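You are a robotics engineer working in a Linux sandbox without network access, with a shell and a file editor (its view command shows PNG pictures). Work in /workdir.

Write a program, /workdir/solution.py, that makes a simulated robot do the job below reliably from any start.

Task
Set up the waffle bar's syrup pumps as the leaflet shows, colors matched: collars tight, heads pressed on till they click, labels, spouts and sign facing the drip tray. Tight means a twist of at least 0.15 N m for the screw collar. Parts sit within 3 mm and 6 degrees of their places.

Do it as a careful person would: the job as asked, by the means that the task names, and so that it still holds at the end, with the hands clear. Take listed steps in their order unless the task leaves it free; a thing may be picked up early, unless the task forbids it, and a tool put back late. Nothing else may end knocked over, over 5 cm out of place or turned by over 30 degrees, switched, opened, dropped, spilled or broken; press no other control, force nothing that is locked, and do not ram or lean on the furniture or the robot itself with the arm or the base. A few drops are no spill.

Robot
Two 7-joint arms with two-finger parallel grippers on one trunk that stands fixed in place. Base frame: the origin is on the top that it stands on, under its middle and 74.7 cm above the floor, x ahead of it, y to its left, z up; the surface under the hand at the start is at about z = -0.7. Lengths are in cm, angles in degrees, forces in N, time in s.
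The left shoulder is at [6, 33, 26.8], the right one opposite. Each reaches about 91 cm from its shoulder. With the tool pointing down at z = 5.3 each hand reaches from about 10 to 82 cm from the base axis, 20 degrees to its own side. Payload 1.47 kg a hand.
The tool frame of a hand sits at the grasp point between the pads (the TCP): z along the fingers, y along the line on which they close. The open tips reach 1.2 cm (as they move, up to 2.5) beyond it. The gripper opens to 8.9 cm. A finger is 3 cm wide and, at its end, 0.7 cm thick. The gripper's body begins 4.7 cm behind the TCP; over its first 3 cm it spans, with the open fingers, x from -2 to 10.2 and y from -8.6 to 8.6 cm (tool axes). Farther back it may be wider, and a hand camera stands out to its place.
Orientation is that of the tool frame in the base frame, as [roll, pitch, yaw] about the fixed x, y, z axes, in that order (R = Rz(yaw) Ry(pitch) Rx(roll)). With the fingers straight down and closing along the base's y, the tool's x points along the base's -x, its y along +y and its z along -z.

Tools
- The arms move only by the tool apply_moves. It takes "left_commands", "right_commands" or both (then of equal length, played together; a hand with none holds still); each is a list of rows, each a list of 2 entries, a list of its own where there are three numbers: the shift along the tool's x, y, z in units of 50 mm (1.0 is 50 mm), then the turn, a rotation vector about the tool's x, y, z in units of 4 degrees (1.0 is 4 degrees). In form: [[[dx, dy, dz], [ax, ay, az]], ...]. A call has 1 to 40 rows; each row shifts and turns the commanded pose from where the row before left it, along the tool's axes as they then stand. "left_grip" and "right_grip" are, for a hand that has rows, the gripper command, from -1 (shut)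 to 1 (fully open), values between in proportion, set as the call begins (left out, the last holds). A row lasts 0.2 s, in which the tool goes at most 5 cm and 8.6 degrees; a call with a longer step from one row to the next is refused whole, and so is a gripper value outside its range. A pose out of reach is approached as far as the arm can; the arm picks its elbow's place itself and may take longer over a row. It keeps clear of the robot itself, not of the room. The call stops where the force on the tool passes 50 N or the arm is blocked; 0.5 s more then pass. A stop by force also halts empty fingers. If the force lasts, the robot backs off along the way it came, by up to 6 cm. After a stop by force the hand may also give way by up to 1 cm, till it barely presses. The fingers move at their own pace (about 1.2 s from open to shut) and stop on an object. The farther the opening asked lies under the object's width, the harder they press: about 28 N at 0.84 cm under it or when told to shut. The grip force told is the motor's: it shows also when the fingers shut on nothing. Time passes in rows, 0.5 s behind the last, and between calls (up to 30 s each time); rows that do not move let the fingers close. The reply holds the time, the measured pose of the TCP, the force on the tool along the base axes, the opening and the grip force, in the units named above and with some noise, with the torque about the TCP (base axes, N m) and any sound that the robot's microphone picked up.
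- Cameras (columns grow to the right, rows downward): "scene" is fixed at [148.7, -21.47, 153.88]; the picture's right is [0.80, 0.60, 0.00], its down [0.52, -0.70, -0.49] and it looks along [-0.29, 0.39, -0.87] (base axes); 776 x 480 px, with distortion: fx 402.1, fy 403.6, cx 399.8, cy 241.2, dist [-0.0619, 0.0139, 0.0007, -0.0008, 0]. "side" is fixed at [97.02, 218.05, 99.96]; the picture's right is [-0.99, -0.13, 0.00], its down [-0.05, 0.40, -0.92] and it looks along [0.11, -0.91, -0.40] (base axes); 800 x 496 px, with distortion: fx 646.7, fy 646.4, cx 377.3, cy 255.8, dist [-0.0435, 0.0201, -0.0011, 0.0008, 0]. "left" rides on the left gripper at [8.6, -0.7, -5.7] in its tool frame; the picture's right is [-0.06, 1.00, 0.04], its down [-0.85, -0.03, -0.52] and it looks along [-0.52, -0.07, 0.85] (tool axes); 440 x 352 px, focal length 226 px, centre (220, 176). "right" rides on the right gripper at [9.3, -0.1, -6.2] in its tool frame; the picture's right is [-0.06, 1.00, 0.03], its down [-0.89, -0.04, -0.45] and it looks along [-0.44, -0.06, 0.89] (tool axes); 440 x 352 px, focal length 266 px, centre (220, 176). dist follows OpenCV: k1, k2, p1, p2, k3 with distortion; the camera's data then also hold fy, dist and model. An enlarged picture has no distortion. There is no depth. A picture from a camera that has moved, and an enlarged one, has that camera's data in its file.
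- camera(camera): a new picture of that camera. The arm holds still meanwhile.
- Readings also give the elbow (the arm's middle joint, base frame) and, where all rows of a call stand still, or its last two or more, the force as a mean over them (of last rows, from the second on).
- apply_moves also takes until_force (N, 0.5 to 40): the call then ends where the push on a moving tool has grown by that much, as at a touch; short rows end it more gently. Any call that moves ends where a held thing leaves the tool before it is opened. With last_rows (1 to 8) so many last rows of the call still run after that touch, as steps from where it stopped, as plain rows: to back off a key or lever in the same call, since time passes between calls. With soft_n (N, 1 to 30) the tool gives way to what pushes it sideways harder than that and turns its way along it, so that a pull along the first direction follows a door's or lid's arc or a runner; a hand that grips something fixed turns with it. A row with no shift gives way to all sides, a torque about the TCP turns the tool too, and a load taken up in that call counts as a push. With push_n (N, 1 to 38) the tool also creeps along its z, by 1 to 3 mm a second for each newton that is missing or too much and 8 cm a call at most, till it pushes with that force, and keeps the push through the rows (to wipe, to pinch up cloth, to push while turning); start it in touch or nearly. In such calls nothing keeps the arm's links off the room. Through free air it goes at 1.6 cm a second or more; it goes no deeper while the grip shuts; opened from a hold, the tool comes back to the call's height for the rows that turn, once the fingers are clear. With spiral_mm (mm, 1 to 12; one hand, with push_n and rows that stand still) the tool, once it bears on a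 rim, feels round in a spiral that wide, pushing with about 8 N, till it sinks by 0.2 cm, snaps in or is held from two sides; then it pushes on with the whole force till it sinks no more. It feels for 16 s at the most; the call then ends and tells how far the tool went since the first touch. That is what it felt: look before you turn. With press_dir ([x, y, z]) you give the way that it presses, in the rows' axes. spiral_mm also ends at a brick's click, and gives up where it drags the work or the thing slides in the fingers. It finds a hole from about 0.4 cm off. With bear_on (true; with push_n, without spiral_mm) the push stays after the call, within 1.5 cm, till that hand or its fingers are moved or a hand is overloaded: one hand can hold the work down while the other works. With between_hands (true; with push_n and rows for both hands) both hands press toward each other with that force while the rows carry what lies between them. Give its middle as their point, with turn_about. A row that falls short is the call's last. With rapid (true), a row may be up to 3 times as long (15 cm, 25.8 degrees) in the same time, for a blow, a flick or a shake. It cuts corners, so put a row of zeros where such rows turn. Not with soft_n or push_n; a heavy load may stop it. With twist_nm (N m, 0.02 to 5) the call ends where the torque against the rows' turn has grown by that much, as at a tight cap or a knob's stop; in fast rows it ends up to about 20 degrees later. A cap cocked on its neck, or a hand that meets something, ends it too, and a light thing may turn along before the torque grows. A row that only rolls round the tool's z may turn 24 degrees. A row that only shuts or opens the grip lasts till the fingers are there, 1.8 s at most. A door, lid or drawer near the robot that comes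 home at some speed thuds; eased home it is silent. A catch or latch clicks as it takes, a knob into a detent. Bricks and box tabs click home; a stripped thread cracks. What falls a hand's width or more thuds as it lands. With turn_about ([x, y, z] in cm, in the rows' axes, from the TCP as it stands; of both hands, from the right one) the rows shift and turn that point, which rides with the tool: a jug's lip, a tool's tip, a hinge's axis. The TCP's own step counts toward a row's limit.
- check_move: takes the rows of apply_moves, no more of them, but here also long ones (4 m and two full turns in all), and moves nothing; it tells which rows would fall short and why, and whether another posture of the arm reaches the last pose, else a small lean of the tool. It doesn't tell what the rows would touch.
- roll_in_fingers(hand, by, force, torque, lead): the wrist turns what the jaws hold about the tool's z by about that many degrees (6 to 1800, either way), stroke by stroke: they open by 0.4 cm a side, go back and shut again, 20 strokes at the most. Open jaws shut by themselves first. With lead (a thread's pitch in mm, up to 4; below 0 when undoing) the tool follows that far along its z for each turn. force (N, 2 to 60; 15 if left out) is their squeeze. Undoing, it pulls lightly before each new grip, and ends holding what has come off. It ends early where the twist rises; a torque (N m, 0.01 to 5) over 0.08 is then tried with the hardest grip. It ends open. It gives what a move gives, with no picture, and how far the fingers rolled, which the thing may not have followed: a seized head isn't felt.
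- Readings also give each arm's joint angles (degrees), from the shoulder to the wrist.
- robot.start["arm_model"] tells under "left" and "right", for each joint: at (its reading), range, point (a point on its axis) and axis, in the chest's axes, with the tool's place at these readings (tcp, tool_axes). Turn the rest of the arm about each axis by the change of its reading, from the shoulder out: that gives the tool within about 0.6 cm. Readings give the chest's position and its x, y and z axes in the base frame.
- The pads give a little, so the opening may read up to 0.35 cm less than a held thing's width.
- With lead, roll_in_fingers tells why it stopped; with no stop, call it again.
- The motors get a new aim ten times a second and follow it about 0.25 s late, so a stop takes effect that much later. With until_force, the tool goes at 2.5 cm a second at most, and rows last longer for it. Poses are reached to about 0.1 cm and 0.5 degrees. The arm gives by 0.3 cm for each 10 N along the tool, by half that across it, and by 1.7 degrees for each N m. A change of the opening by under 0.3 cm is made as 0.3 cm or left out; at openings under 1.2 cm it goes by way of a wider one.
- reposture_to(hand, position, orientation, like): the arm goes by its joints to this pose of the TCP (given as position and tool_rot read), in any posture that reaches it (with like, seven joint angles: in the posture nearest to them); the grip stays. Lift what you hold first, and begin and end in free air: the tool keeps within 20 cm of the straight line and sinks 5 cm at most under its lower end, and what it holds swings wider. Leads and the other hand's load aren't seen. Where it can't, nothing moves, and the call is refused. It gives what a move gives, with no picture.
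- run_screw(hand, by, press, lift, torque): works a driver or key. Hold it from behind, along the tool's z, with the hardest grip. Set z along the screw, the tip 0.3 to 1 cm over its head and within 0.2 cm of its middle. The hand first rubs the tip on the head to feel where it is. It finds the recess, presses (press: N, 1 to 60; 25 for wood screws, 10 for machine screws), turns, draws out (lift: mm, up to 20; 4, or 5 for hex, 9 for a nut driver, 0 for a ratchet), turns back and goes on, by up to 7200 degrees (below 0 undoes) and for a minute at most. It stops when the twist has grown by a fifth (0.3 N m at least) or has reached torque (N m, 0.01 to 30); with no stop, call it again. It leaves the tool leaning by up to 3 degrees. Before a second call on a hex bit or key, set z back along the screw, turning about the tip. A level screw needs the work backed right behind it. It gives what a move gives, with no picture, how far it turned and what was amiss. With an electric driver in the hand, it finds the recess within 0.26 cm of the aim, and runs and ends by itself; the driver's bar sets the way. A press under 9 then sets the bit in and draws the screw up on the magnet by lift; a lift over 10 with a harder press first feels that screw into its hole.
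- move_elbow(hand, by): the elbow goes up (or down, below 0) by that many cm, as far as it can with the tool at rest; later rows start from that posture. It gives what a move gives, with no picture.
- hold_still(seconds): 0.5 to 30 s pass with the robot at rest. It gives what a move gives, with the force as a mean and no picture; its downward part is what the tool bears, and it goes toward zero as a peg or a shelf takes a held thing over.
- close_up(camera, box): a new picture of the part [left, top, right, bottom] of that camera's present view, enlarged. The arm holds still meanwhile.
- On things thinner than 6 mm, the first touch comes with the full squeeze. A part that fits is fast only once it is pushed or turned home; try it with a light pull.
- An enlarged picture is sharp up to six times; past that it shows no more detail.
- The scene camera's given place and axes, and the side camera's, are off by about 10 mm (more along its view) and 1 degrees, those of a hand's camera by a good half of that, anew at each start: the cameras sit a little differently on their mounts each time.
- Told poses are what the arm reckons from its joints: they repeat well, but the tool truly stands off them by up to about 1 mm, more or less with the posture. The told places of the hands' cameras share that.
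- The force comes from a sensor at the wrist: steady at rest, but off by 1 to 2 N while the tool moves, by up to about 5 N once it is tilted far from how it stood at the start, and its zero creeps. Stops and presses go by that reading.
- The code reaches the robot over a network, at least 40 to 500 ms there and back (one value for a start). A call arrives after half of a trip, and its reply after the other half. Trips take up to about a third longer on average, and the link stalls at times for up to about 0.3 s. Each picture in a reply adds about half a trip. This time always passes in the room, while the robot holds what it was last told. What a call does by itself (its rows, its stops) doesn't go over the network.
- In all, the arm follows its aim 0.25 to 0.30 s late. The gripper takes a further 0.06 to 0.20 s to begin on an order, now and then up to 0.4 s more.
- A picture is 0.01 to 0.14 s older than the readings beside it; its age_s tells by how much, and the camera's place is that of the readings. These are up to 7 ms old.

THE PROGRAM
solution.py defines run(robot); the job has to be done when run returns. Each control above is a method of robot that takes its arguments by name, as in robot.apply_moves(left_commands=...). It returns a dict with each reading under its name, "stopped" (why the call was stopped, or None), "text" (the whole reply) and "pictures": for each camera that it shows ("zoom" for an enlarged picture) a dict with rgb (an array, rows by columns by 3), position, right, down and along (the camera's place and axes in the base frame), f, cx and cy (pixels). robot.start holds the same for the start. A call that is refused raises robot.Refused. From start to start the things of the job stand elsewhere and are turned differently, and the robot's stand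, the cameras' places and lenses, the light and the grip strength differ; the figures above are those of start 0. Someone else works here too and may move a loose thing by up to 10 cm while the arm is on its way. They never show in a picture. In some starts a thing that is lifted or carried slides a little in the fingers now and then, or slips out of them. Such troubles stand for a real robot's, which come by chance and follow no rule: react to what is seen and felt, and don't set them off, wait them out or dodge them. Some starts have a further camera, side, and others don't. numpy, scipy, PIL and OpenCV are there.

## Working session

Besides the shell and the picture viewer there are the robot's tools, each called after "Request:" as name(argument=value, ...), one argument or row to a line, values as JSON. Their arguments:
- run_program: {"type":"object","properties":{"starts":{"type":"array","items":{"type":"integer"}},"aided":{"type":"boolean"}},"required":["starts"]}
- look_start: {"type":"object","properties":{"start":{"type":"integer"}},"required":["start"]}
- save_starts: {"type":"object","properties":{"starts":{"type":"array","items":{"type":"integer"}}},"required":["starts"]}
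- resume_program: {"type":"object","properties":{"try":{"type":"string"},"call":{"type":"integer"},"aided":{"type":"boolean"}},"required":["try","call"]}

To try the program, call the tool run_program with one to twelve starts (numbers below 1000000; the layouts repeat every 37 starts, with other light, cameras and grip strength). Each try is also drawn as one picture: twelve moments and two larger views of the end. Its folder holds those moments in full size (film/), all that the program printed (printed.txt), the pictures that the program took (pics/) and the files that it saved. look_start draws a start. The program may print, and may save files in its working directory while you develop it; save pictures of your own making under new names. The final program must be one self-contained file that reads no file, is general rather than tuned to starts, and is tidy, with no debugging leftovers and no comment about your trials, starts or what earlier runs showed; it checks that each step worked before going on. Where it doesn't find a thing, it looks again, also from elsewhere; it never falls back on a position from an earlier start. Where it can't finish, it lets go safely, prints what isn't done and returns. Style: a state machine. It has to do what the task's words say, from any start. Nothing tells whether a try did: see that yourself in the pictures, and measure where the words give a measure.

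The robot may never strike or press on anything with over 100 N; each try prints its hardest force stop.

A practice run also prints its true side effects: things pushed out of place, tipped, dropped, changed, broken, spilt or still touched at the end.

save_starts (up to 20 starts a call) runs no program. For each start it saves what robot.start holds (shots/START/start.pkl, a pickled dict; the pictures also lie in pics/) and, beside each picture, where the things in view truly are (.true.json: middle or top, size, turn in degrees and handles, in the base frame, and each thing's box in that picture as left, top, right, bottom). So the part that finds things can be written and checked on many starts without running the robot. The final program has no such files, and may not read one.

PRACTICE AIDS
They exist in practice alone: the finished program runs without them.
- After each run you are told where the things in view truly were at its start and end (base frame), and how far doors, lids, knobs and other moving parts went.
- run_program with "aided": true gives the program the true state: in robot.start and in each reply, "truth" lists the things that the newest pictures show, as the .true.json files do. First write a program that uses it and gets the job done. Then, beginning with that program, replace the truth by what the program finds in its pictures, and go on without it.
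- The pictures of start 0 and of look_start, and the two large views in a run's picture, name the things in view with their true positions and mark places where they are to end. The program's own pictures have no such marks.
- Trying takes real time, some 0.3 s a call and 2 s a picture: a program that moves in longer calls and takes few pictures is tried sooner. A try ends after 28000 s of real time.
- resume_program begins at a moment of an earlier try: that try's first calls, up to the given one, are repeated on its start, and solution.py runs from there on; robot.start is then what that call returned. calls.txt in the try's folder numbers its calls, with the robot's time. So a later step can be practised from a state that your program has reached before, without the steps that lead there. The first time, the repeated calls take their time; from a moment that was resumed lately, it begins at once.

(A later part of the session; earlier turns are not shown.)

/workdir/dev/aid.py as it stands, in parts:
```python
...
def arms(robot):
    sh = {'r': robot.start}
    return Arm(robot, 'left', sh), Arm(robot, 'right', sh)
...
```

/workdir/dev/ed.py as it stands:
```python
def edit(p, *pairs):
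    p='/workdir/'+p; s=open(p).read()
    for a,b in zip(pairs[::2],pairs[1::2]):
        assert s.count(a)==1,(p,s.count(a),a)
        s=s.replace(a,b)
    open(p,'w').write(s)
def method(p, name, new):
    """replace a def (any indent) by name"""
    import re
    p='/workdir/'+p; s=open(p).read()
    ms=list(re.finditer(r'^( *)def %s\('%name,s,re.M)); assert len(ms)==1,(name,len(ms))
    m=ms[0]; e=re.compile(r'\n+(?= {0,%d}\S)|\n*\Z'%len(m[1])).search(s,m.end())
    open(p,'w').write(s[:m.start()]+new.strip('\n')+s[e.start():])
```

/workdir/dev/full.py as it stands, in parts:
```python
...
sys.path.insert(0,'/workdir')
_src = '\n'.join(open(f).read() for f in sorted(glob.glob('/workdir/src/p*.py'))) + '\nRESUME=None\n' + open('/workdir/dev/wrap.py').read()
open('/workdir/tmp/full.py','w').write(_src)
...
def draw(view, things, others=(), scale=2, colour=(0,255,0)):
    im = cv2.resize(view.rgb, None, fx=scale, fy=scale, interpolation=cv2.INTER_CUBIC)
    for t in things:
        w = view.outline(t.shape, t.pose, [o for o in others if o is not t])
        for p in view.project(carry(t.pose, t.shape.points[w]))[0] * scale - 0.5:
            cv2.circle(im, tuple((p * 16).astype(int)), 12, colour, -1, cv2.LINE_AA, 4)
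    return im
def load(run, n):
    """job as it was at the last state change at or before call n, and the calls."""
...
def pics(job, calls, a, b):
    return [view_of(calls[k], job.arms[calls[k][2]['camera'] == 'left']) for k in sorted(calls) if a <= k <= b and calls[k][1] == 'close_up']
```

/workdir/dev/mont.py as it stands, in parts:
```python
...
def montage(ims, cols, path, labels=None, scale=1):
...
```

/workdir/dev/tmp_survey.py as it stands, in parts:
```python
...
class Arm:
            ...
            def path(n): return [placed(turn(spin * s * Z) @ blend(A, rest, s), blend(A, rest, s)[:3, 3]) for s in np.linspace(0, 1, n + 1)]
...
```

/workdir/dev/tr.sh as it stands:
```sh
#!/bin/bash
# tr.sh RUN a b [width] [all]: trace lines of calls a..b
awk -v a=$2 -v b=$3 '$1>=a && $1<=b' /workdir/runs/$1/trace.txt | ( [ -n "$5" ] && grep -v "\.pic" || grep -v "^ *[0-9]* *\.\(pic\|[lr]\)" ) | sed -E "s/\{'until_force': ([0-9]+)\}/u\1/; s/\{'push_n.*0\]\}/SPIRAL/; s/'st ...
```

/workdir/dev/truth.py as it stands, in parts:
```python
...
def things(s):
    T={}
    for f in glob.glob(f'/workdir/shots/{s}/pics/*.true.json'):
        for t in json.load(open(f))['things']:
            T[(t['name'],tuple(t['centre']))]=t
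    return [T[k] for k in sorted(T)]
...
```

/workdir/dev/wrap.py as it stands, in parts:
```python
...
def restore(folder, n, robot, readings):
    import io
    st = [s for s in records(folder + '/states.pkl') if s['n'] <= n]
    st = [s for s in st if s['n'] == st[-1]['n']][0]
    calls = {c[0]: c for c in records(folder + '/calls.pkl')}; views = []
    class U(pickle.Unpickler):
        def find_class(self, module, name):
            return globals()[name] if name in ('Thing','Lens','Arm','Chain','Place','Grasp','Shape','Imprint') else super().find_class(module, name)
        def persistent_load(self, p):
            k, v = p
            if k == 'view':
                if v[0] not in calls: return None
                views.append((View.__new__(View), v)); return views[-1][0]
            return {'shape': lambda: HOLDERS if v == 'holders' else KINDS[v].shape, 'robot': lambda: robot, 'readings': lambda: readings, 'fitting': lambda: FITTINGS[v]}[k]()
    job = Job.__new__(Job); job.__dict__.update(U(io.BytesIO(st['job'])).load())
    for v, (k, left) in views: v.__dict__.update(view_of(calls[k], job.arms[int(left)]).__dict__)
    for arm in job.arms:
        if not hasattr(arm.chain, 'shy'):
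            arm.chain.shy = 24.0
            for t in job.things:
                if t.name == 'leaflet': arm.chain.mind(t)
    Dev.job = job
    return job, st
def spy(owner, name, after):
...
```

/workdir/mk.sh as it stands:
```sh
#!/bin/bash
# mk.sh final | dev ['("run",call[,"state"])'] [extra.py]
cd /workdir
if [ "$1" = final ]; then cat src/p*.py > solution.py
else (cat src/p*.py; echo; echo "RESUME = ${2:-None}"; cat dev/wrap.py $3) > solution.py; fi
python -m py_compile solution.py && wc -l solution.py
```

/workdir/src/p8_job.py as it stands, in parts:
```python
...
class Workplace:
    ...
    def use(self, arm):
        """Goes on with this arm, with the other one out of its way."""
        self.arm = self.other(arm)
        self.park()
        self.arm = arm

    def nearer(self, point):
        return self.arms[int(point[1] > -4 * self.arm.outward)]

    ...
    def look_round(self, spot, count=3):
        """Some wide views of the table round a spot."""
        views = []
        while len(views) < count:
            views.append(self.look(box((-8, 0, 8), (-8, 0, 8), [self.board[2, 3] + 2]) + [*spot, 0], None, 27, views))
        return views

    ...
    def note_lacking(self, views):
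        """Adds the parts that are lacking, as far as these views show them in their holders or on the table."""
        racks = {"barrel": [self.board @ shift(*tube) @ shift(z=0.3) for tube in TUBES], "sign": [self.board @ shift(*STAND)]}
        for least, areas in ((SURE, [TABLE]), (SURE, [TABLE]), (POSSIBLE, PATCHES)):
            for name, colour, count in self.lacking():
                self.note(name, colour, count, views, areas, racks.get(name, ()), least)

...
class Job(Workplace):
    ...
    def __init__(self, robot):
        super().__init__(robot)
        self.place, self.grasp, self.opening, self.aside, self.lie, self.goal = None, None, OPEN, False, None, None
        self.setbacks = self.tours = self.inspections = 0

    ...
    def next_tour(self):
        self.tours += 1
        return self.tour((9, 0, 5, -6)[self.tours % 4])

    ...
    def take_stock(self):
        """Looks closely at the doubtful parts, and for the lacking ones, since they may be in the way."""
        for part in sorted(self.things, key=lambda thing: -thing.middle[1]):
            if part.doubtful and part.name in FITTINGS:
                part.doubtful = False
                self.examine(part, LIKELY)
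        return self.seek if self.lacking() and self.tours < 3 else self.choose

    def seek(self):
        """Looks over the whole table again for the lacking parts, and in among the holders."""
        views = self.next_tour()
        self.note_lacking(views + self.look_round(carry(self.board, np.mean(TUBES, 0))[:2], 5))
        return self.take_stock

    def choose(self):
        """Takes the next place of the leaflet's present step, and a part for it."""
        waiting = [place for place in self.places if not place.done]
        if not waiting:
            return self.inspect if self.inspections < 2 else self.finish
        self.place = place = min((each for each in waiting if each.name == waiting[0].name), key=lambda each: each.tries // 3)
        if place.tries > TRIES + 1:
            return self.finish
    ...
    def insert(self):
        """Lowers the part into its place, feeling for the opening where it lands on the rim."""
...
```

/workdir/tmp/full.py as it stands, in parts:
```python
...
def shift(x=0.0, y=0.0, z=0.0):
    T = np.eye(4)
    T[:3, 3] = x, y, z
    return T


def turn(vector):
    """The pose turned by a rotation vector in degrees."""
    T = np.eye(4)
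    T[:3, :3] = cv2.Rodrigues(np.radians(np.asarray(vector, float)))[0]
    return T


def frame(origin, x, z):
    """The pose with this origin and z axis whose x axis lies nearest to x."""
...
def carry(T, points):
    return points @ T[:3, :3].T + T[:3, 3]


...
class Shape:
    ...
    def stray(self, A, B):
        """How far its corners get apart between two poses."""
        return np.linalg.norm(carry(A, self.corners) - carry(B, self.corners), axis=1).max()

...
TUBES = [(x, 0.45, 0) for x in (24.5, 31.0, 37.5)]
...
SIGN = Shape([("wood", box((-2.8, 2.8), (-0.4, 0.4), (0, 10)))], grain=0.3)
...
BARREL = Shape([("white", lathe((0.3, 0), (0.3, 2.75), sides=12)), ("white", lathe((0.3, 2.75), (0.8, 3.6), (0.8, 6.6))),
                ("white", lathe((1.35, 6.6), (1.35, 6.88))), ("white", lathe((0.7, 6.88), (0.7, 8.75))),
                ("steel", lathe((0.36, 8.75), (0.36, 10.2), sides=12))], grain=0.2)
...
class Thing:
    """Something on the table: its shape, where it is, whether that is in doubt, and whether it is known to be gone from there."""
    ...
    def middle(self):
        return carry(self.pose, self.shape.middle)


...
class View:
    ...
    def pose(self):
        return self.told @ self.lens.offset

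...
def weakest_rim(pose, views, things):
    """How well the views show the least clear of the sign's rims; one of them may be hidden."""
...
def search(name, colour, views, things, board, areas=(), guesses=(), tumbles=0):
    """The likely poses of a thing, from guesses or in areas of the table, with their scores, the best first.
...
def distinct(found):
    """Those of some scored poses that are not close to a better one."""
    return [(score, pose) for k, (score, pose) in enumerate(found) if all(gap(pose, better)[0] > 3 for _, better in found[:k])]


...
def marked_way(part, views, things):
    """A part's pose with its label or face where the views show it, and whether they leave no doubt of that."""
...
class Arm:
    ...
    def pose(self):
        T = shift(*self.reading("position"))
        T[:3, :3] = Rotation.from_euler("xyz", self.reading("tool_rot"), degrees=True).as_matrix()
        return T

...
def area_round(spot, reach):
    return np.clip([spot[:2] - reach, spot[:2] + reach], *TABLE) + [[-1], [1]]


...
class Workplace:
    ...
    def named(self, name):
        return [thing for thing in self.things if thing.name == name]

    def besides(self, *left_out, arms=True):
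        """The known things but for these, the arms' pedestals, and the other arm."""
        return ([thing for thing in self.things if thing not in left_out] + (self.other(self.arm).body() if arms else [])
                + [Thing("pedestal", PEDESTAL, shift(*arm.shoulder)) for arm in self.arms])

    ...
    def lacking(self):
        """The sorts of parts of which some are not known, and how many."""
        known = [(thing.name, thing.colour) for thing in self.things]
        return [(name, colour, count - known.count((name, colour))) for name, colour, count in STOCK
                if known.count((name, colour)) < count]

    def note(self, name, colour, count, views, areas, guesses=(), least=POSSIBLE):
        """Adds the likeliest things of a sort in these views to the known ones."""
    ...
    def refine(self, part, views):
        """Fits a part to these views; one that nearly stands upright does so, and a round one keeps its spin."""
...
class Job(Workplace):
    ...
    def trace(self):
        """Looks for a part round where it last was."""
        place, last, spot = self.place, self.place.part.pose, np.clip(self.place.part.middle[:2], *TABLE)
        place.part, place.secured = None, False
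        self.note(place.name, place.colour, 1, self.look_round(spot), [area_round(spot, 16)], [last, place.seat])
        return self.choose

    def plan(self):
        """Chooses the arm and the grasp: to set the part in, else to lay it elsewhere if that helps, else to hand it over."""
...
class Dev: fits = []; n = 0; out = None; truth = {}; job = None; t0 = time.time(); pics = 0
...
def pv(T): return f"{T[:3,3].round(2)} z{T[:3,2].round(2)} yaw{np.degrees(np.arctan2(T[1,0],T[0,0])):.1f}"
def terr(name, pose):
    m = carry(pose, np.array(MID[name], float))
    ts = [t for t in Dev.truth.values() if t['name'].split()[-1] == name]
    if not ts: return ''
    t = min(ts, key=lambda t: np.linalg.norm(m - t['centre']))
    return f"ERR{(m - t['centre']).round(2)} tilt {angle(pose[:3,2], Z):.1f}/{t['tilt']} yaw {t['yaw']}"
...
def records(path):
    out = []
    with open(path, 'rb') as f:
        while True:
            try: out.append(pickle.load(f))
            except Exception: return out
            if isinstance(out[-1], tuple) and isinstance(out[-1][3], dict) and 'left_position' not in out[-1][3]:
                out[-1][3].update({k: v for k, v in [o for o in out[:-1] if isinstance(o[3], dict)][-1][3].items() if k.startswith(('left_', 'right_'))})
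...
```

View /workdir/tmp/m.png

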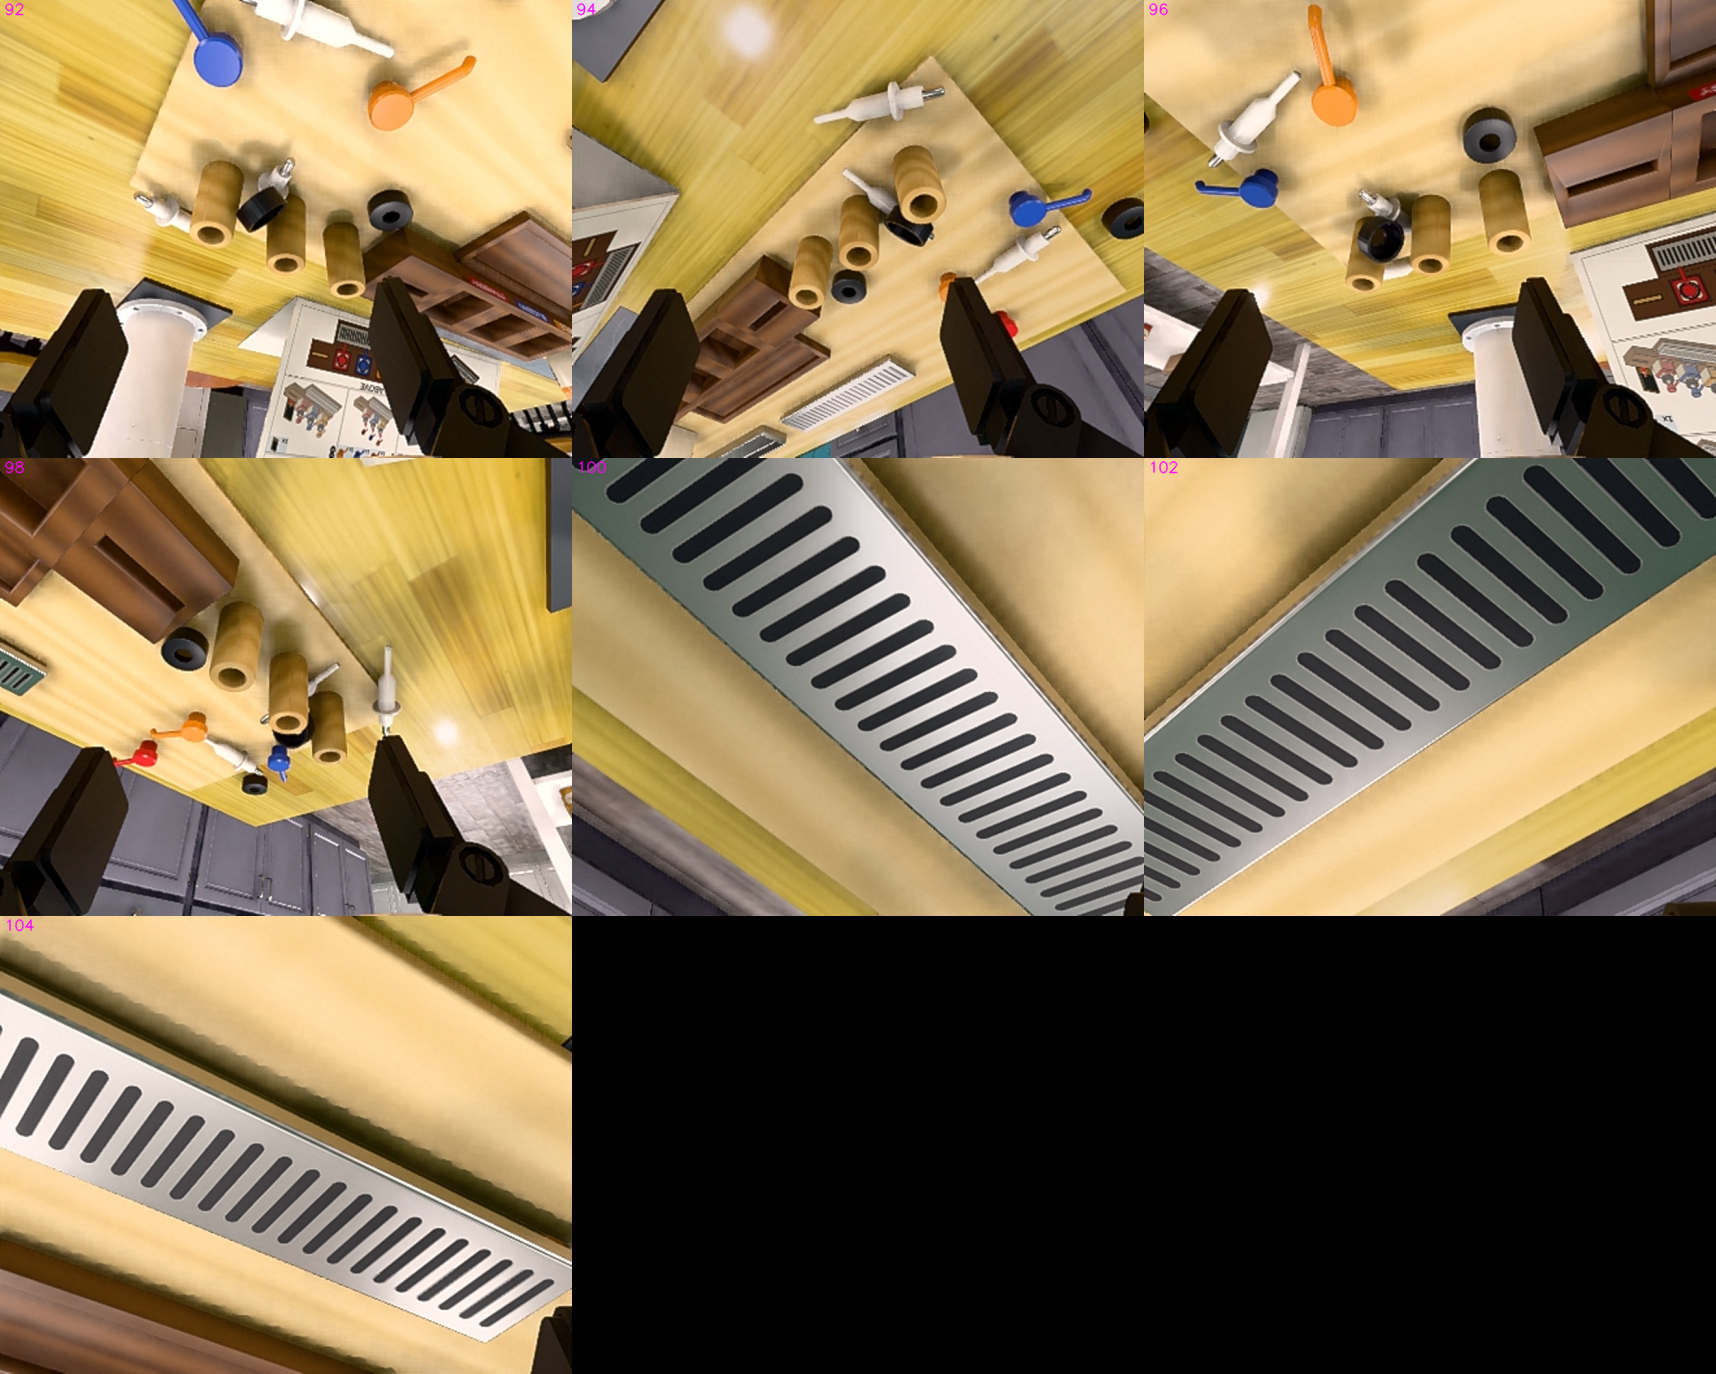

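```bash
cd /workdir && cat > dev/t_x.py <<'E'
from dev.full import *
import dev.full as F
run='027_start204'
S=[s['n'] for s in records(f'runs/{run}/states.pkl')]; N=[s['name'] for s in records(f'runs/{run}/states.pkl')]
true=shift(35.7,37.2,1.3)@turn(-67*Z)@turn(81*X)@shift(z=-5.1)
for k in [i for i,n in enumerate(N) if n=='seek'][:5]:
    a,b=S[k],S[k+1]
    job,calls,st=load(run,a); V=pics(job,calls,a+1,b)
    print(a,b,len(V),job.lacking(),[pv(t.pose) for t in job.named('collar') if t.middle[2]>3])
    spot=carry(job.board,np.mean(TUBES,0))
    for views in (V,V[-5:]):
        t=time.process_time()
        f=search('barrel',None,views,job.things,job.board,[area_round(spot,10)])
        g=search('barrel',None,views,job.things,job.board,(),[true])
        print('  ',len(views),[(round(float(s),2),round(float(BARREL.stray(frame(p[:3,3],true[:3,0],p[:3,2]),true)),1)) for s,p in distinct(f)[:4]],'true',round(g[0][0],2),round(time.process_time()-t,1))
E
OMP_NUM_THREADS=1 python -m dev.t_x
```

```text
55 98 21 [('collar', None, 1), ('barrel', None, 1)] []
   21 [(0.16, 2.4), (0.13, 11.7), (0.12, 12.3), (0.11, 6.0)] true 0.19 3.0
   5 [(0.49, 10.1), (0.13, 15.6), (0.13, 6.3), (0.12, 19.0)] true 0.21 1.6
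104 148 21 [('barrel', None, 1)] ['[36.72 37.47  4.63] z[-0.07  0.78 -0.62] yaw-57.0']
   21 [(0.27, 11.4), (0.23, 2.5), (0.11, 11.5), (0.11, 12.1)] true 0.24 2.6
   5 [(0.35, 10.6), (0.18, 2.7), (0.15, 9.7), (0.15, 14.2)] true 0.28 1.6
411 455 21 [('barrel', None, 1)] ['[36.72 37.47  4.63] z[-0.07  0.78 -0.62] yaw-57.0']
   21 [(0.22, 11.5), (0.13, 10.1), (0.13, 1.4), (0.11, 8.1)] true 0.27 2.7
   5 [(0.87, 10.1), (0.13, 2.0), (0.11, 15.1), (0.1, 8.1)] true 0.3 1.8
462 506 21 [('barrel', None, 1)] ['[36.72 37.47  4.63] z[-0.07  0.78 -0.62] yaw-57.0']
   21 [(0.26, 11.3), (0.2, 2.4), (0.1, 5.4), (0.08, 11.6)] true 0.33 3.1
   5 [(0.95, 10.2), (0.35, 2.7), (0.21, 1.8), (0.15, 10.3)] true 0.29 2.1
519 563 21 [('barrel', None, 1)] ['[36.72 37.47  4.63] z[-0.07  0.78 -0.62] yaw-57.0']
   21 [(0.52, 10.2), (0.2, 3.1), (0.12, 9.4), (0.09, 14.7)] true 0.25 3.3
   5 [(0.88, 10.2), (0.34, 2.7), (0.21, 2.7), (0.13, 10.4)] true 0.3 1.9
```

```bash
cd /workdir && cat > dev/t_x.py <<'E'
from dev.full import *
import dev.full as F
run='027_start204'
job,calls,st=load(run,462); V=pics(job,calls,463,506)[-5:]
for t in V[0].truth+V[1].truth:
    if t['name'].split()[-1] in('barrel','collar'): print(t['name'],t['centre'],t['tilt'],t['yaw'])
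spot=carry(job.board,np.mean(TUBES,0))
f=search('barrel',None,V,job.things,job.board,[area_round(spot,10)])
for s,p in distinct(f)[:3]: print(s,pv(p),carry(p,BARREL.middle))
T=[Thing('barrel',BARREL,f[0][1])]+job.named('collar')
montage([draw(v,T,job.things) for v in V],3,'tmp/m.png',[v.n for v in V],0.65)
E
OMP_NUM_THREADS=1 python -m dev.t_x; dev/tr.sh 027_start204 455 520 | grep -v misfit | head -40
```

```text
pump barrel [39.2, 3.5, 8.9] 0 116.0
pump barrel [35.7, 37.2, 1.3] 81 -67.0
pump barrel [40.2, -4.9, 8.9] 0 -48.0
screw collar [41.4, 27.5, 1.0] 0 101.0
screw collar [51.5, 53.2, 0.2] 0 -41.0
screw collar [36.7, 38.1, 4.2] 132 -110.0
pump barrel [39.2, 3.5, 8.9] 0 116.0
pump barrel [35.7, 37.2, 1.3] 81 -67.0
pump barrel [40.2, -4.9, 8.9] 0 -48.0
screw collar [41.4, 27.5, 1.0] 0 101.0
screw collar [51.5, 53.2, 0.2] 0 -41.0
screw collar [36.7, 38.1, 4.2] 132 -110.0
0.9504536047132072 [30.78 35.92  0.65] z[0.96 0.24 0.14] yaw104.4 [35.68 37.14  1.34]
0.16375330705930388 [33.41 40.52 -0.71] z[ 0.77 -0.38  0.51] yaw73.2 [37.34 38.59  1.91]
0.15342248106723658 [27.29 36.55  0.6 ] z[0.99 0.06 0.08] yaw94.7 [32.36 36.87  1.02]
 455 search barrel [0.39, 0.3, 0.27, 0.25] [48.19 16.57 3.45] z[-0.01 -1. -0.09] yaw-2.8 ERR[8.92 7.99 -5.91] tilt 95.2/0 yaw 116.0 5.7s
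 455 search barrel [0.29, 0.24, 0.22, 0.2] [24.02 -55.89 -0.96] z[-0.15 -0.11 0.98] yaw78.5 ERR[-16.92 -51.56 -4.84] tilt 10.6/0 yaw -48.0 5.7s
 455 search barrel [0.37, 0.31, 0.25, 0.24] [50.42 -1.33 3.44] z[-0.26 0.96 -0.11] yaw-164.8 ERR[9.88 0.06 -6.03] tilt 96.5/0 yaw 116.0 33.9s
 455 == take_stock [red barrel] left 1606s
 462 search barrel [0.38, 0.34, 0.22, 0.18] [46.41 -5.19 3. ] z[-0.04 1. -0.05] yaw-177.9 ERR[5.99 4.8 -6.13] tilt 92.6/0 yaw -48.0 6.7s
 462 == choose [red barrel] left 1646s
 462 == seek [red barrel] left 1646s
 506 search barrel [0.29, 0.21, 0.18, 0.17] [25.81 64.38 1.5 ] z[-0.99 0.11 -0.12] yaw-97.4 ERR[-14.92 27.73 -0.43] tilt 97.1/81 yaw -67.0 5.3s
 506 search barrel [0.23, 0.22, 0.21, 0.2] [16.3 73.37 0.57] z[0.25 -0.97 0.04] yaw14.3 ERR[-18.12 31.24 -0.51] tilt 87.5/81 yaw -67.0 5.4s
 506 search barrel [0.48, 0.46, 0.45, 0.38] [37.81 2. 0.18] z[-0.01 0.08 1. ] yaw-149.1 ERR[-1.45 -1.1 -3.63] tilt 4.5/0 yaw 116.0 33.8s
 506 == take_stock [red barrel] left 1767s
 512 search barrel [0.65, 0.21, 0.19, 0.15] [27.29 -4.27 2.1 ] z[0.98 0.12 -0.15] yaw91.1 ERR[-7.9 1.23 -7.56] tilt 98.6/0 yaw -48.0 4.8s
 519 search barrel [0.29, 0.17, 0.08, 0.06] [27.81 -1.24 -0.51] z[0.16 0.26 0.95] yaw135.1 ERR[-10.55 -3.41 -4.56] tilt 17.9/0 yaw 116.0 6.9s
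 519 == choose [red barrel] left 1824s
 519 == seek [red barrel] left 1824s
```

View /workdir/tmp/m.png

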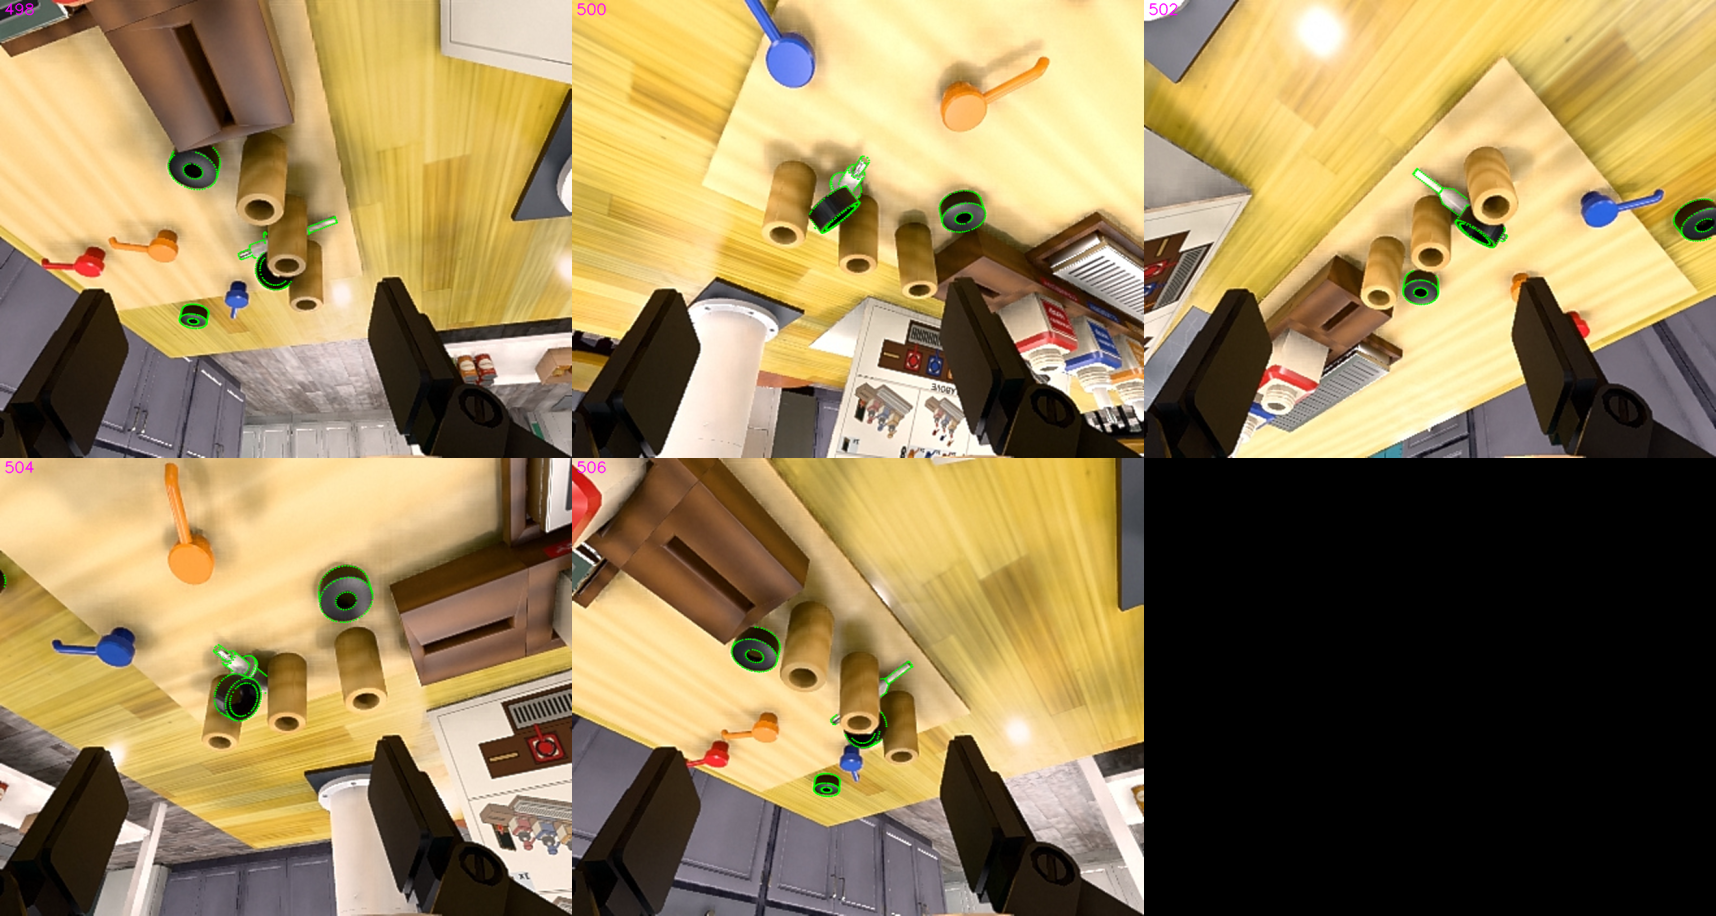

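```bash
cd /workdir && cat dev/t_plan.py; cat > dev/t_x.py <<'E'
from dev.full import *
import dev.full as F
Dev.out=sys.stdout; F.snapshot=lambda *a: None
run='027_start204'
job,calls,st=load(run,462); V=pics(job,calls,463,506)[-5:]
spot=carry(job.board,np.mean(TUBES,0))
job.note('barrel',None,1,V,[area_round(spot,10)])
job.use=lambda arm: setattr(job,'arm',arm)
job.place.part=job.things[-1]
print(pv(job.place.part.pose))
try: job.plan(); print(job.aside, job.grasp.width, job.grasp.pose[:3,3])
except Trouble: pass
job.place=[p for p in job.places if p.name=='collar'][0]; job.place.part=max(job.named('collar'),key=lambda t:t.middle[2])
try: job.plan(); print(job.aside, job.grasp.width, job.grasp.pose[:3,3])
except Trouble: pass
E
OMP_NUM_THREADS=1 python -m dev.t_x
```

```text
"""python -m dev.t_plan RUN n: why no grasp?"""
from dev.full import *
job,calls,st=load(sys.argv[1],int(sys.argv[2])); B=inverse(job.board); part=job.place.part; place=job.place
print(st['name'],part.name,carry(B,part.pose[:3,3]).round(2),(B@part.pose)[:3,2].round(2))
for t in job.things:
    if t is not part and np.linalg.norm(t.middle-part.middle)<13: print('  near',t.name,carry(B,t.pose[:3,3]).round(2),(B@t.pose)[:3,2].round(2))
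if place.fitting.spins is ALL_ROUND: part.pose = frame(part.pose[:3, 3], Z + 0.01 * X, part.pose[:3, 2])
O=job.obstacles(part,arms=False); arm=job.arm
for nm,G in (('grasps',GRASPS[part.name]),('passes',PASSES.get(part.name,[]))):
    a=[g for g in G if angle((part.pose@g.pose)[:3,2],-Z)<66]; b=[g for g in a if O.headroom(hand(g.width),part.pose@g.pose)>.15]
    if not b: print(nm,len(G),len(a),0); continue
    T=[part.pose@g.pose for g in b]; c=strain_up_to(CRUISE,arm,T,O)
    R=np.array([[O.room(hand(g.width),t),O.room(hand(g.width+.7),t),min(O.room(hand(g.width+.7),s@t) for s in back_along(t)+[shift(z=2),shift(z=5)])] for g,t in zip(b,T)])
    print(nm,len(G),len(a),len(b),np.isfinite(c).sum(),(R>0).sum(0))
    for i in np.argsort(-R.min(1))[:4]: print('   ',R[i].round(2),c[i].round(1),pv(B@T[i]),round(plan_place(arm,inverse(b[i].pose),b[i].width,place,O)[0],1))
V=pics(job,calls,st['n']-7,st['n'])
montage([draw(v,job.things,job.things) for v in V],len(V),'tmp/m.png',None,.5)
   0  search barrel  [0.95, 0.16, 0.15, 0.14] [30.78 35.92  0.65] z[0.96 0.24 0.14] yaw104.4  1.7s
[30.78 35.92  0.65] z[0.96 0.24 0.14] yaw104.4
   0 == plan [red pump's barrel] left 2s
   0  plan_pick left 6.3 [41.69 38.64  3.31] z[-0.52 -0.13 -0.85] yaw14.1 2.93 2.9s
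False 0.73 [ 1.11  0.   11.5 ]
   0 == plan [orange pump's collar] left 5s
   0  plan_pick left inf None None 0.2s
   0  plan_pick right inf None None 0.0s
   0  plan_pick left inf None None 1.4s
   0  plan_pick left inf None None 7.3s
   0  plan_pick right inf None None 1.1s
   0  plan_pick left inf None None 7.0s
   0  plan_pick right inf None None 1.2s
   0 TROUBLE there is no way to grasp the part
```

```bash
cd /workdir && cat > tmp/e.py <<'E'
import sys; sys.path.insert(0,'/workdir')
from dev.ed import *
method('src/p8_job.py','seek','''
    def seek(self):
        """Looks for the lacking parts in among the holders, and then over the whole table again."""
        spot = carry(self.board, np.mean(TUBES, 0))[:2]
        self.seeks += 1
        self.use(self.nearer(spot))
        views = self.look_round(spot, 5)
        for name, colour, count in self.lacking():
            self.note(name, colour, count, views, [area_round(spot, reach) for reach in (6, 10, 14)], least=0.5)
        if self.lacking():
            self.note_lacking(self.next_tour())
        return self.take_stock
''')
edit('src/p8_job.py','self.setbacks = self.tours = self.inspections = 0','self.setbacks = self.tours = self.seeks = self.inspections = 0',
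'self.lacking() and self.tours < 3','self.lacking() and self.seeks < 2')
edit('dev/wrap.py',"    Dev.job = job\n    return job, st","    job.__dict__.setdefault('seeks', 0)\n    for t in job.things: t.__dict__.setdefault('gone', False)\n    Dev.job = job\n    return job, st")
E
python tmp/e.py; cat > dev/t_x.py <<'E'
from dev.full import *
import dev.full as F
Dev.out=sys.stdout; F.snapshot=lambda *a: None
run='027_start204'
for a,b in ((55,98),(104,148),(411,455)):
    job,calls,st=load(run,a); V=pics(job,calls,a+1,b); Dev.truth=dict(enumerate(V[-1].truth+V[-2].truth))
    job.use=lambda arm: setattr(job,'arm',arm); job.look_round=lambda *a: V[-5:]; job.next_tour=lambda: V[:-5]
    print(job.lacking()); job.seek(); print(job.lacking(),[t.name for t in job.things if t.doubtful])
E
OMP_NUM_THREADS=1 python -m dev.t_x & OMP_NUM_THREADS=1 timeout 560 python -m dev.t_sur '027_start[12][09][0168]' all; wait
```

```text
[('collar', None, 1), ('barrel', None, 1)]
   0 == seek [None] right 0s
   0  search collar  [0.99, 0.29, 0.15] [36.61 38.68  3.61] z[ 0.04 -0.78  0.62] yaw-0.4 ERR[-0.05 -0.04 -0.09] tilt 51.5/132 yaw -110.0 3.8s
   0  search barrel  [0.81, 0.34, 0.19, 0.18] [30.79 35.91  0.7 ] z[0.96 0.24 0.13] yaw103.4 ERR[-0.01 -0.08  0.08] tilt 82.3/81 yaw -67.0 4.2s
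[] []
[('barrel', None, 1)]
   0 == seek [None] left 9s
   0  search barrel  [0.83, 0.27, 0.21, 0.21] [30.8  35.91  0.65] z[0.96 0.24 0.14] yaw104.8 ERR[ 0.   -0.06  0.06] tilt 82.1/81 yaw -67.0 4.3s
[] []
[('barrel', None, 1)]
   0 == seek [blue pump's barrel] left 14s
   0  search barrel  [0.85, 0.27, 0.18, 0.15] [30.78 35.91  0.68] z[0.96 0.24 0.13] yaw104.3 ERR[-0.02 -0.06  0.07] tilt 82.3/81 yaw -67.0 4.6s
[] []
027_start196 cad |23 lea 143| sig 57| gra 105|29 tra 91|61 hear 106| heao 65|26 heab 102|9 cror 137|13 croo 105|20 crob 111| col 109/99/90|45 bar 100/84/78|34 112s
027_start198 cad 94|7 lea |26 sig 69| gra 118|25 tra 90|58 hear 125| heao 102|13 heab 156| cror 138| croo 150|32 crob 130|19 col 136/124/122|32 bar 140/139/129|26 43s
027_start200 cad |6 lea 142|60 sig 59| gra 119|24 tra 92|67 hear 135| heao 127|10 heab 129| cror 139|13 croo 112|25 crob 117|13 col 144/138/134|49 bar 131/130/120|31 48s
027_start201 cad |15 lea 135|23 sig 60| gra 133|33 tra 99|61 hear 124| heao 95|14 heab 124| cror 163|11 croo 112|24 crob 168|16 col 123/116/104|93 bar 122/110/91|19 44s
027_start206 cad |7 lea 132|58 sig 97| gra 122|29 tra 97|70 hear 118|40 heao 96|18 heab 116| cror 155|12 croo 153|36 crob 154| col 126/119/117|65 bar 140/121/119|37 48s
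027_start208 cad |16 lea 130| sig 62| gra 124|36 tra 92|41 hear 123|12 heao 125|10 heab 141|26 cror 124|13 croo 116|23 crob 143|21 col 137/134/122|40 bar 138/126/123|26 47s
```

```bash
cd /workdir && cat > dev/t_sign.py <<'E'
from dev.full import *
import glob
for f in sorted(glob.glob('runs/'+sys.argv[1])):
    run=f[5:]
    lines=[l for l in open(f+'/trace.txt') if '== ' in l]
    for l,l2 in zip(lines,lines[1:]):
        if ('locate [sign' in l or 'check [sign' in l):
            a,b=int(l.split()[0]),int(l2.split()[0])
            job,calls,st=load(run,a); part=job.named('sign')
            if not part: continue
            part=part[0]
            V=pics(job,calls,a+1,b); V=V[:3] if 'locate' in l else V[::2]
            job.arm=job.arms[V[0].lens is job.arms[1].lens]; job.arms[0].readings.update(calls[V[0].n][3])
            Dev.truth=dict(enumerate(sum([v.truth or [] for v in V],[])))
            O=job.besides(part)
            f_=search('sign',None,V,O,job.board,[area_round(part.middle,SIGN.radius)]*('locate' in l),[part.pose],tumbles=4*('locate' in l))
            sc,part.pose=f_[0]
            job.refine(part,V)
            m,sure=marked_way(part,V,O)
            print(run[-3:],l.split()[2],b,round(sc,2),'rim',round(weakest_rim(part.pose,V,O),2),pv(m),sure,terr('sign',part.pose),flush=True)
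E
(OMP_NUM_THREADS=1 python -m dev.t_sign '027*' > tmp/a.txt &  OMP_NUM_THREADS=1 python -m dev.t_sign '026*' > tmp/b.txt; wait); cat tmp/a.txt tmp/b.txt
```

```text
196 locate 814 0.92 rim 0.59 [ 40.4  -31.15   0.51] z[ 0. -0.  1.] yaw-88.7 True ERR[ 0.    0.05 -0.09] tilt 0.0/0 yaw -89.0
196 locate 843 0.66 rim 0.22 [ 47.05 -27.77   0.54] z[ 0.76 -0.64 -0.  ] yaw49.9 False ERR[ 0.07  0.01 -0.08] tilt 90.2/90 yaw 50.0
196 locate 862 0.67 rim 0.28 [ 16.5  -34.23   3.36] z[0.72 0.53 0.44] yaw114.6 False ERR[-30.68  -0.57   4.95] tilt 64.0/90 yaw 50.0
196 locate 881 0.53 rim 0.13 [39.36 -2.35  5.4 ] z[-1.    0.08  0.04] yaw-116.3 True ERR[-16.42  29.07   4.99] tilt 87.8/90 yaw 50.0
196 locate 893 0.85 rim 0.41 [34.49  4.29  0.89] z[-0.19 -0.47  0.86] yaw97.9 False ERR[-17.27  32.96   4.6 ] tilt 30.3/90 yaw 50.0
196 locate 912 0.84 rim 0.32 [34.76 -0.02  0.19] z[-0.23 -0.02  0.97] yaw-88.3 False ERR[-17.18  30.88   4.45] tilt 13.2/90 yaw 50.0
196 locate 925 0.93 rim 0.47 [34.99 -5.03  2.21] z[-0.02  0.99  0.16] yaw87.3 False ERR[-15.91  30.91   2.43] tilt 80.5/90 yaw 50.0
196 locate 938 0.48 rim 0.26 [ 28.57 -10.08   8.78] z[ 0.58 -0.13 -0.8 ] yaw-93.7 True ERR[-19.33  20.27   4.16] tilt 36.5/90 yaw 50.0
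196 locate 951 0.95 rim 0.31 [34.81  0.31 -0.29] z[-0. -0.  1.] yaw91.7 False ERR[-15.99  31.31   4.11] tilt 0.0/90 yaw 50.0
197 locate 770 1.31 rim 0.71 [ 43.18 -39.69   0.38] z[0. 0. 1.] yaw-90.8 False ERR[-0.12  0.01 -0.02] tilt 0.0/0 yaw -91.0
197 check 796 1.41 rim 0.71 [43.56  7.95  1.73] z[-0.  0.  1.] yaw83.6 True ERR[-0.04 -0.05 -0.07] tilt 0.0/0 yaw 85.0
200 locate 662 1.05 rim 0.63 [ 41.71 -36.94   0.91] z[-0.  0.  1.] yaw-90.0 True ERR[0.01 0.06 0.01] tilt 0.0/0 yaw -91.0
200 check 689 1.19 rim 0.6 [42.21 11.21  2.3 ] z[-0.  0.  1.] yaw90.4 True ERR[ 0.01  0.01 -0.  ] tilt 0.0/0 yaw 90.0
201 locate 848 1.12 rim 0.68 [ 41.56 -41.27   0.85] z[-0.  0.  1.] yaw-88.0 False ERR[-0.14 -0.07 -0.05] tilt 0.0/0 yaw -88.0
201 check 875 1.1 rim 0.6 [40.27  6.88  2.27] z[-0.  0.  1.] yaw92.5 True ERR[ 0.07 -0.12 -0.03] tilt 0.0/0 yaw 92.0
206 locate 782 1.55 rim 0.77 [ 36.08 -37.96   0.64] z[-0. -0.  1.] yaw-96.8 False ERR[-0.02  0.04  0.04] tilt 0.0/0 yaw -97.0
206 check 808 1.46 rim 0.68 [41.43  9.72  2.06] z[-0. -0.  1.] yaw84.0 True ERR[0.03 0.02 0.06] tilt 0.0/0 yaw 85.0
207 locate 617 1.05 rim 0.66 [ 41.37 -34.5    0.8 ] z[-0. -0.  1.] yaw-91.1 False ERR[-0.03  0.   -0.  ] tilt 0.0/0 yaw -91.0
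207 check 643 0.92 rim 0.51 [42.79 13.68  2.21] z[-0.  0.  1.] yaw87.9 True ERR[-0.01 -0.02  0.01] tilt 0.0/0 yaw 89.0
208 locate 596 1.08 rim 0.64 [ 41.43 -31.78   0.9 ] z[0. 0. 1.] yaw-88.9 False ERR[-0.07  0.02  0.  ] tilt 0.0/0 yaw -89.0
208 check 622 1.09 rim 0.57 [40.87 16.3   2.31] z[0. 0. 1.] yaw90.9 True ERR[-0.03 -0.1   0.01] tilt 0.0/0 yaw 91.0
210 locate 745 1.26 rim 0.72 [ 43.97 -30.86   1.11] z[0. 0. 1.] yaw-84.9 False ERR[-0.03  0.04  0.01] tilt 0.0/0 yaw -85.0
210 check 772 1.25 rim 0.67 [40.83 17.45  2.5 ] z[-0.  0.  1.] yaw93.7 True ERR[ 0.03 -0.05 -0.  ] tilt 0.0/0 yaw 94.0
149 locate 609 1.2 rim 0.69 [ 35.69 -36.54   0.25] z[-0. -0.  1.] yaw-96.2 False ERR[-0.11 -0.04 -0.05] tilt 0.0/0 yaw -96.0
149 check 635 0.99 rim 0.57 [41.42 11.41  1.57] z[-0.  0.  1.] yaw81.7 True ERR[-0.08 -0.09 -0.13] tilt 0.0/0 yaw 83.0
150 locate 615 1.25 rim 0.67 [ 40.5  -24.01   0.86] z[-0. -0.  1.] yaw92.5 True ERR[0.1  0.09 0.06] tilt 0.0/0 yaw 92.0
150 check 642 0.93 rim 0.53 [39.44 24.25  2.32] z[-0. -0.  1.] yaw92.8 True ERR[0.04 0.05 0.12] tilt 0.0/0 yaw 92.0
151 locate 631 0.84 rim 0.58 [ 35.48 -37.54   1.13] z[0. 0. 1.] yaw87.2 True ERR[0.08 0.06 0.03] tilt 0.0/0 yaw 86.0
151 check 657 1.19 rim 0.59 [37.68 10.68  2.52] z[-0.  0.  1.] yaw88.5 True ERR[-0.02  0.08  0.02] tilt 0.0/0 yaw 88.0
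156 locate 631 1.47 rim 0.71 [ 41.13 -26.3    0.36] z[-0. -0.  1.] yaw-93.3 False ERR[ 0.03  0.   -0.04] tilt 0.0/0 yaw -94.0
156 check 663 1.15 rim 0.57 [44.64 21.81  1.75] z[-0. -0.  1.] yaw87.0 True ERR[ 0.04  0.01 -0.05] tilt 0.0/0 yaw 87.0
158 locate 673 1.21 rim 0.66 [ 44.29 -28.62   0.92] z[-0.  0.  1.] yaw-85.8 True ERR[-0.01 -0.02 -0.08] tilt 0.0/0 yaw -85.0
158 check 699 1.28 rim 0.67 [40.72 19.49  2.29] z[0. 0. 1.] yaw94.1 True ERR[-0.08 -0.01 -0.11] tilt 0.0/0 yaw 95.0
162 locate 603 0.87 rim 0.51 [ 41.14 -27.9    1.1 ] z[0. 0. 1.] yaw-93.6 True ERR[ 0.04 -0.    0.  ] tilt 0.0/0 yaw -94.0
162 check 630 0.99 rim 0.52 [44.44 19.7   2.5 ] z[0. 0. 1.] yaw88.3 True ERR[ 0.04  0.   -0.  ] tilt 0.0/0 yaw 86.0
166 locate 720 1.13 rim 0.61 [ 43.22 -31.63   1.18] z[-0. -0.  1.] yaw-85.3 True ERR[ 0.02  0.07 -0.02] tilt 0.0/0 yaw -84.0
166 check 747 1.43 rim 0.7 [39.1  16.35  2.56] z[-0. -0.  1.] yaw96.3 True ERR[ 0.    0.05 -0.04] tilt 0.0/0 yaw 96.0
175 locate 632 1.5 rim 0.77 [ 41.83 -34.2    0.95] z[ 0. -0.  1.] yaw-88.4 False ERR[ 0.03  0.1  -0.05] tilt 0.0/0 yaw -88.0
175 check 658 1.73 rim 0.7 [40.99 14.06  2.32] z[ 0. -0.  1.] yaw92.2 True ERR[-0.01  0.06 -0.08] tilt 0.0/0 yaw 92.0
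176 locate 601 1.04 rim 0.58 [ 44.89 -41.59   1.16] z[-0.  0.  1.] yaw-88.3 True ERR[-0.01  0.01 -0.04] tilt 0.0/0 yaw -87.0
176 check 627 1.16 rim 0.61 [43.2   6.57  2.6 ] z[-0.  0.  1.] yaw92.3 True ERR[ 0.   -0.03 -0.  ] tilt 0.0/0 yaw 92.0
182 locate 622 1.44 rim 0.74 [ 38.69 -25.53   0.88] z[0. 0. 1.] yaw87.5 True ERR[-0.01 -0.03 -0.02] tilt 0.0/0 yaw 87.0
182 locate 668 1.28 rim 0.61 [ 52.2  -27.22   0.52] z[ 0. -0.  1.] yaw86.6 True ERR[ 0.   -0.02  0.02] tilt 0.0/0 yaw 87.0
182 check 696 1.29 rim 0.67 [40.68 22.53  2.29] z[-0. -0.  1.] yaw88.3 True ERR[-0.02 -0.07 -0.01] tilt 0.0/0 yaw 89.0
```

```bash
cd /workdir && (OMP_NUM_THREADS=1 timeout 560 python -m dev.fake 3 2>&1 | tail -5 & OMP_NUM_THREADS=1 timeout 560 python -m dev.fake 19 2>&1 | tail -8; wait); ./mk.sh dev
```

```text
orange pump's head: the caddy is not where it was
The syrup pumps are set up.
mem 250 calls 624 pics 192 real 139s cpu 138s
orange pump's collar: the part does not sit right
orange pump's collar: the part does not sit right
orange pump's collar: the part does not sit right
orange pump's collar: the part does not sit right
orange pump's collar: the part does not sit right
orange pump's collar: the part does not sit right
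Not done: orange pump's collar, orange pump's head, blue pump's head, red pump's head, sign.
mem 248 calls 614 pics 197 real 150s cpu 149s
1928 solution.py
```

```bash
cd /workdir && python dev/sum.py '000_fake19' 20; grep -n "collar" runs/000_fake19/trace.txt | sed -n 4,30p | cut -c1-190
```

```text
# 000_fake19 ... at orange collar/finish 150s
    326 orange collar: hand_over
    363 orange collar/check:  the part does not sit right
    384 orange collar/check:  the part does not sit right
    405 orange collar/check:  the part does not sit right
    508 orange collar/check:  the part does not sit right
    529 orange collar/check:  the part does not sit right
    550 orange collar/check:  the part does not sit right
    571 orange collar/check:  the part does not sit right
    592 orange collar/check:  the part does not sit right
    613 orange collar/check:  the part does not sit right
532: 316  refine collar [37.26 37.9   4.75] z[-0.7   0.25 -0.67] yaw30.9 ERR[ 0.   -0.    0.02] tilt 132.1/132 yaw -110
534: 316 == plan [orange pump's collar] left 94s
539: 316 == pick [orange pump's collar] left 103s
546: 320  refine collar [37.26 37.9   4.75] z[-0.7   0.25 -0.67] yaw159.6 ERR[ 0.   -0.    0.01] tilt 132.1/132 yaw -110
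554: 326 == carry_over [orange pump's collar] left 103s
555: 326 == hand_over [orange pump's collar] left 103s
574: 341 == carry_over [orange pump's collar] right 104s
582: 346 == insert [orange pump's collar] right 105s
587: 349 == tighten [orange pump's collar] right 105s
594: 355 == check [orange pump's collar] right 105s
604: 363  search collar  [1.69] [40.91 -4.85  9.53] z[0. 0. 1.] yaw111.5 ERR[-0.    0.    0.01] tilt 0.1/0 yaw 22 0.1s
605: 363  refine collar [40.91 -4.85  9.53] z[0. 0. 1.] yaw111.5 ERR[0.   0.   0.01] tilt 0.0/0 yaw 22
608: 363 == recover [orange pump's collar] right 106s
609: 363 == choose [orange pump's collar] right 106s
610: 363 == locate [orange pump's collar] right 106s
617: 369  search collar  [1.8, 0.85, 0.0, 0.0] [40.91 -4.85  9.53] z[0. 0. 1.] yaw111.3 ERR[-0.    0.    0.01] tilt 0.1/0 yaw 22 0.7s
618: 369  refine collar [40.91 -4.85  9.53] z[0. 0. 1.] yaw111.3 ERR[-0.    0.    0.01] tilt 0.0/0 yaw 22
620: 369 == tighten [orange pump's collar] right 108s
628: 376 == check [orange pump's collar] right 108s
638: 384  search collar  [1.69] [40.91 -4.85  9.53] z[0. 0. 1.] yaw111.3 ERR[0.   0.   0.01] tilt 0.0/0 yaw 22 0.1s
639: 384  refine collar [40.91 -4.85  9.53] z[0. 0. 1.] yaw111.3 ERR[0.   0.   0.01] tilt 0.0/0 yaw 22
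642: 384 == recover [orange pump's collar] right 109s
643: 384 == choose [orange pump's collar] right 109s
644: 384 == locate [orange pump's collar] right 109s
651: 390  search collar  [1.8, 1.13, 0.35, 0.0] [40.91 -4.85  9.53] z[0. 0. 1.] yaw111.3 ERR[-0.    0.    0.01] tilt 0.1/0 yaw 22 0.6s
652: 390  refine collar [40.91 -4.85  9.53] z[0. 0. 1.] yaw111.3 ERR[-0.    0.    0.01] tilt 0.0/0 yaw 22
654: 390 == tighten [orange pump's collar] right 111s
```

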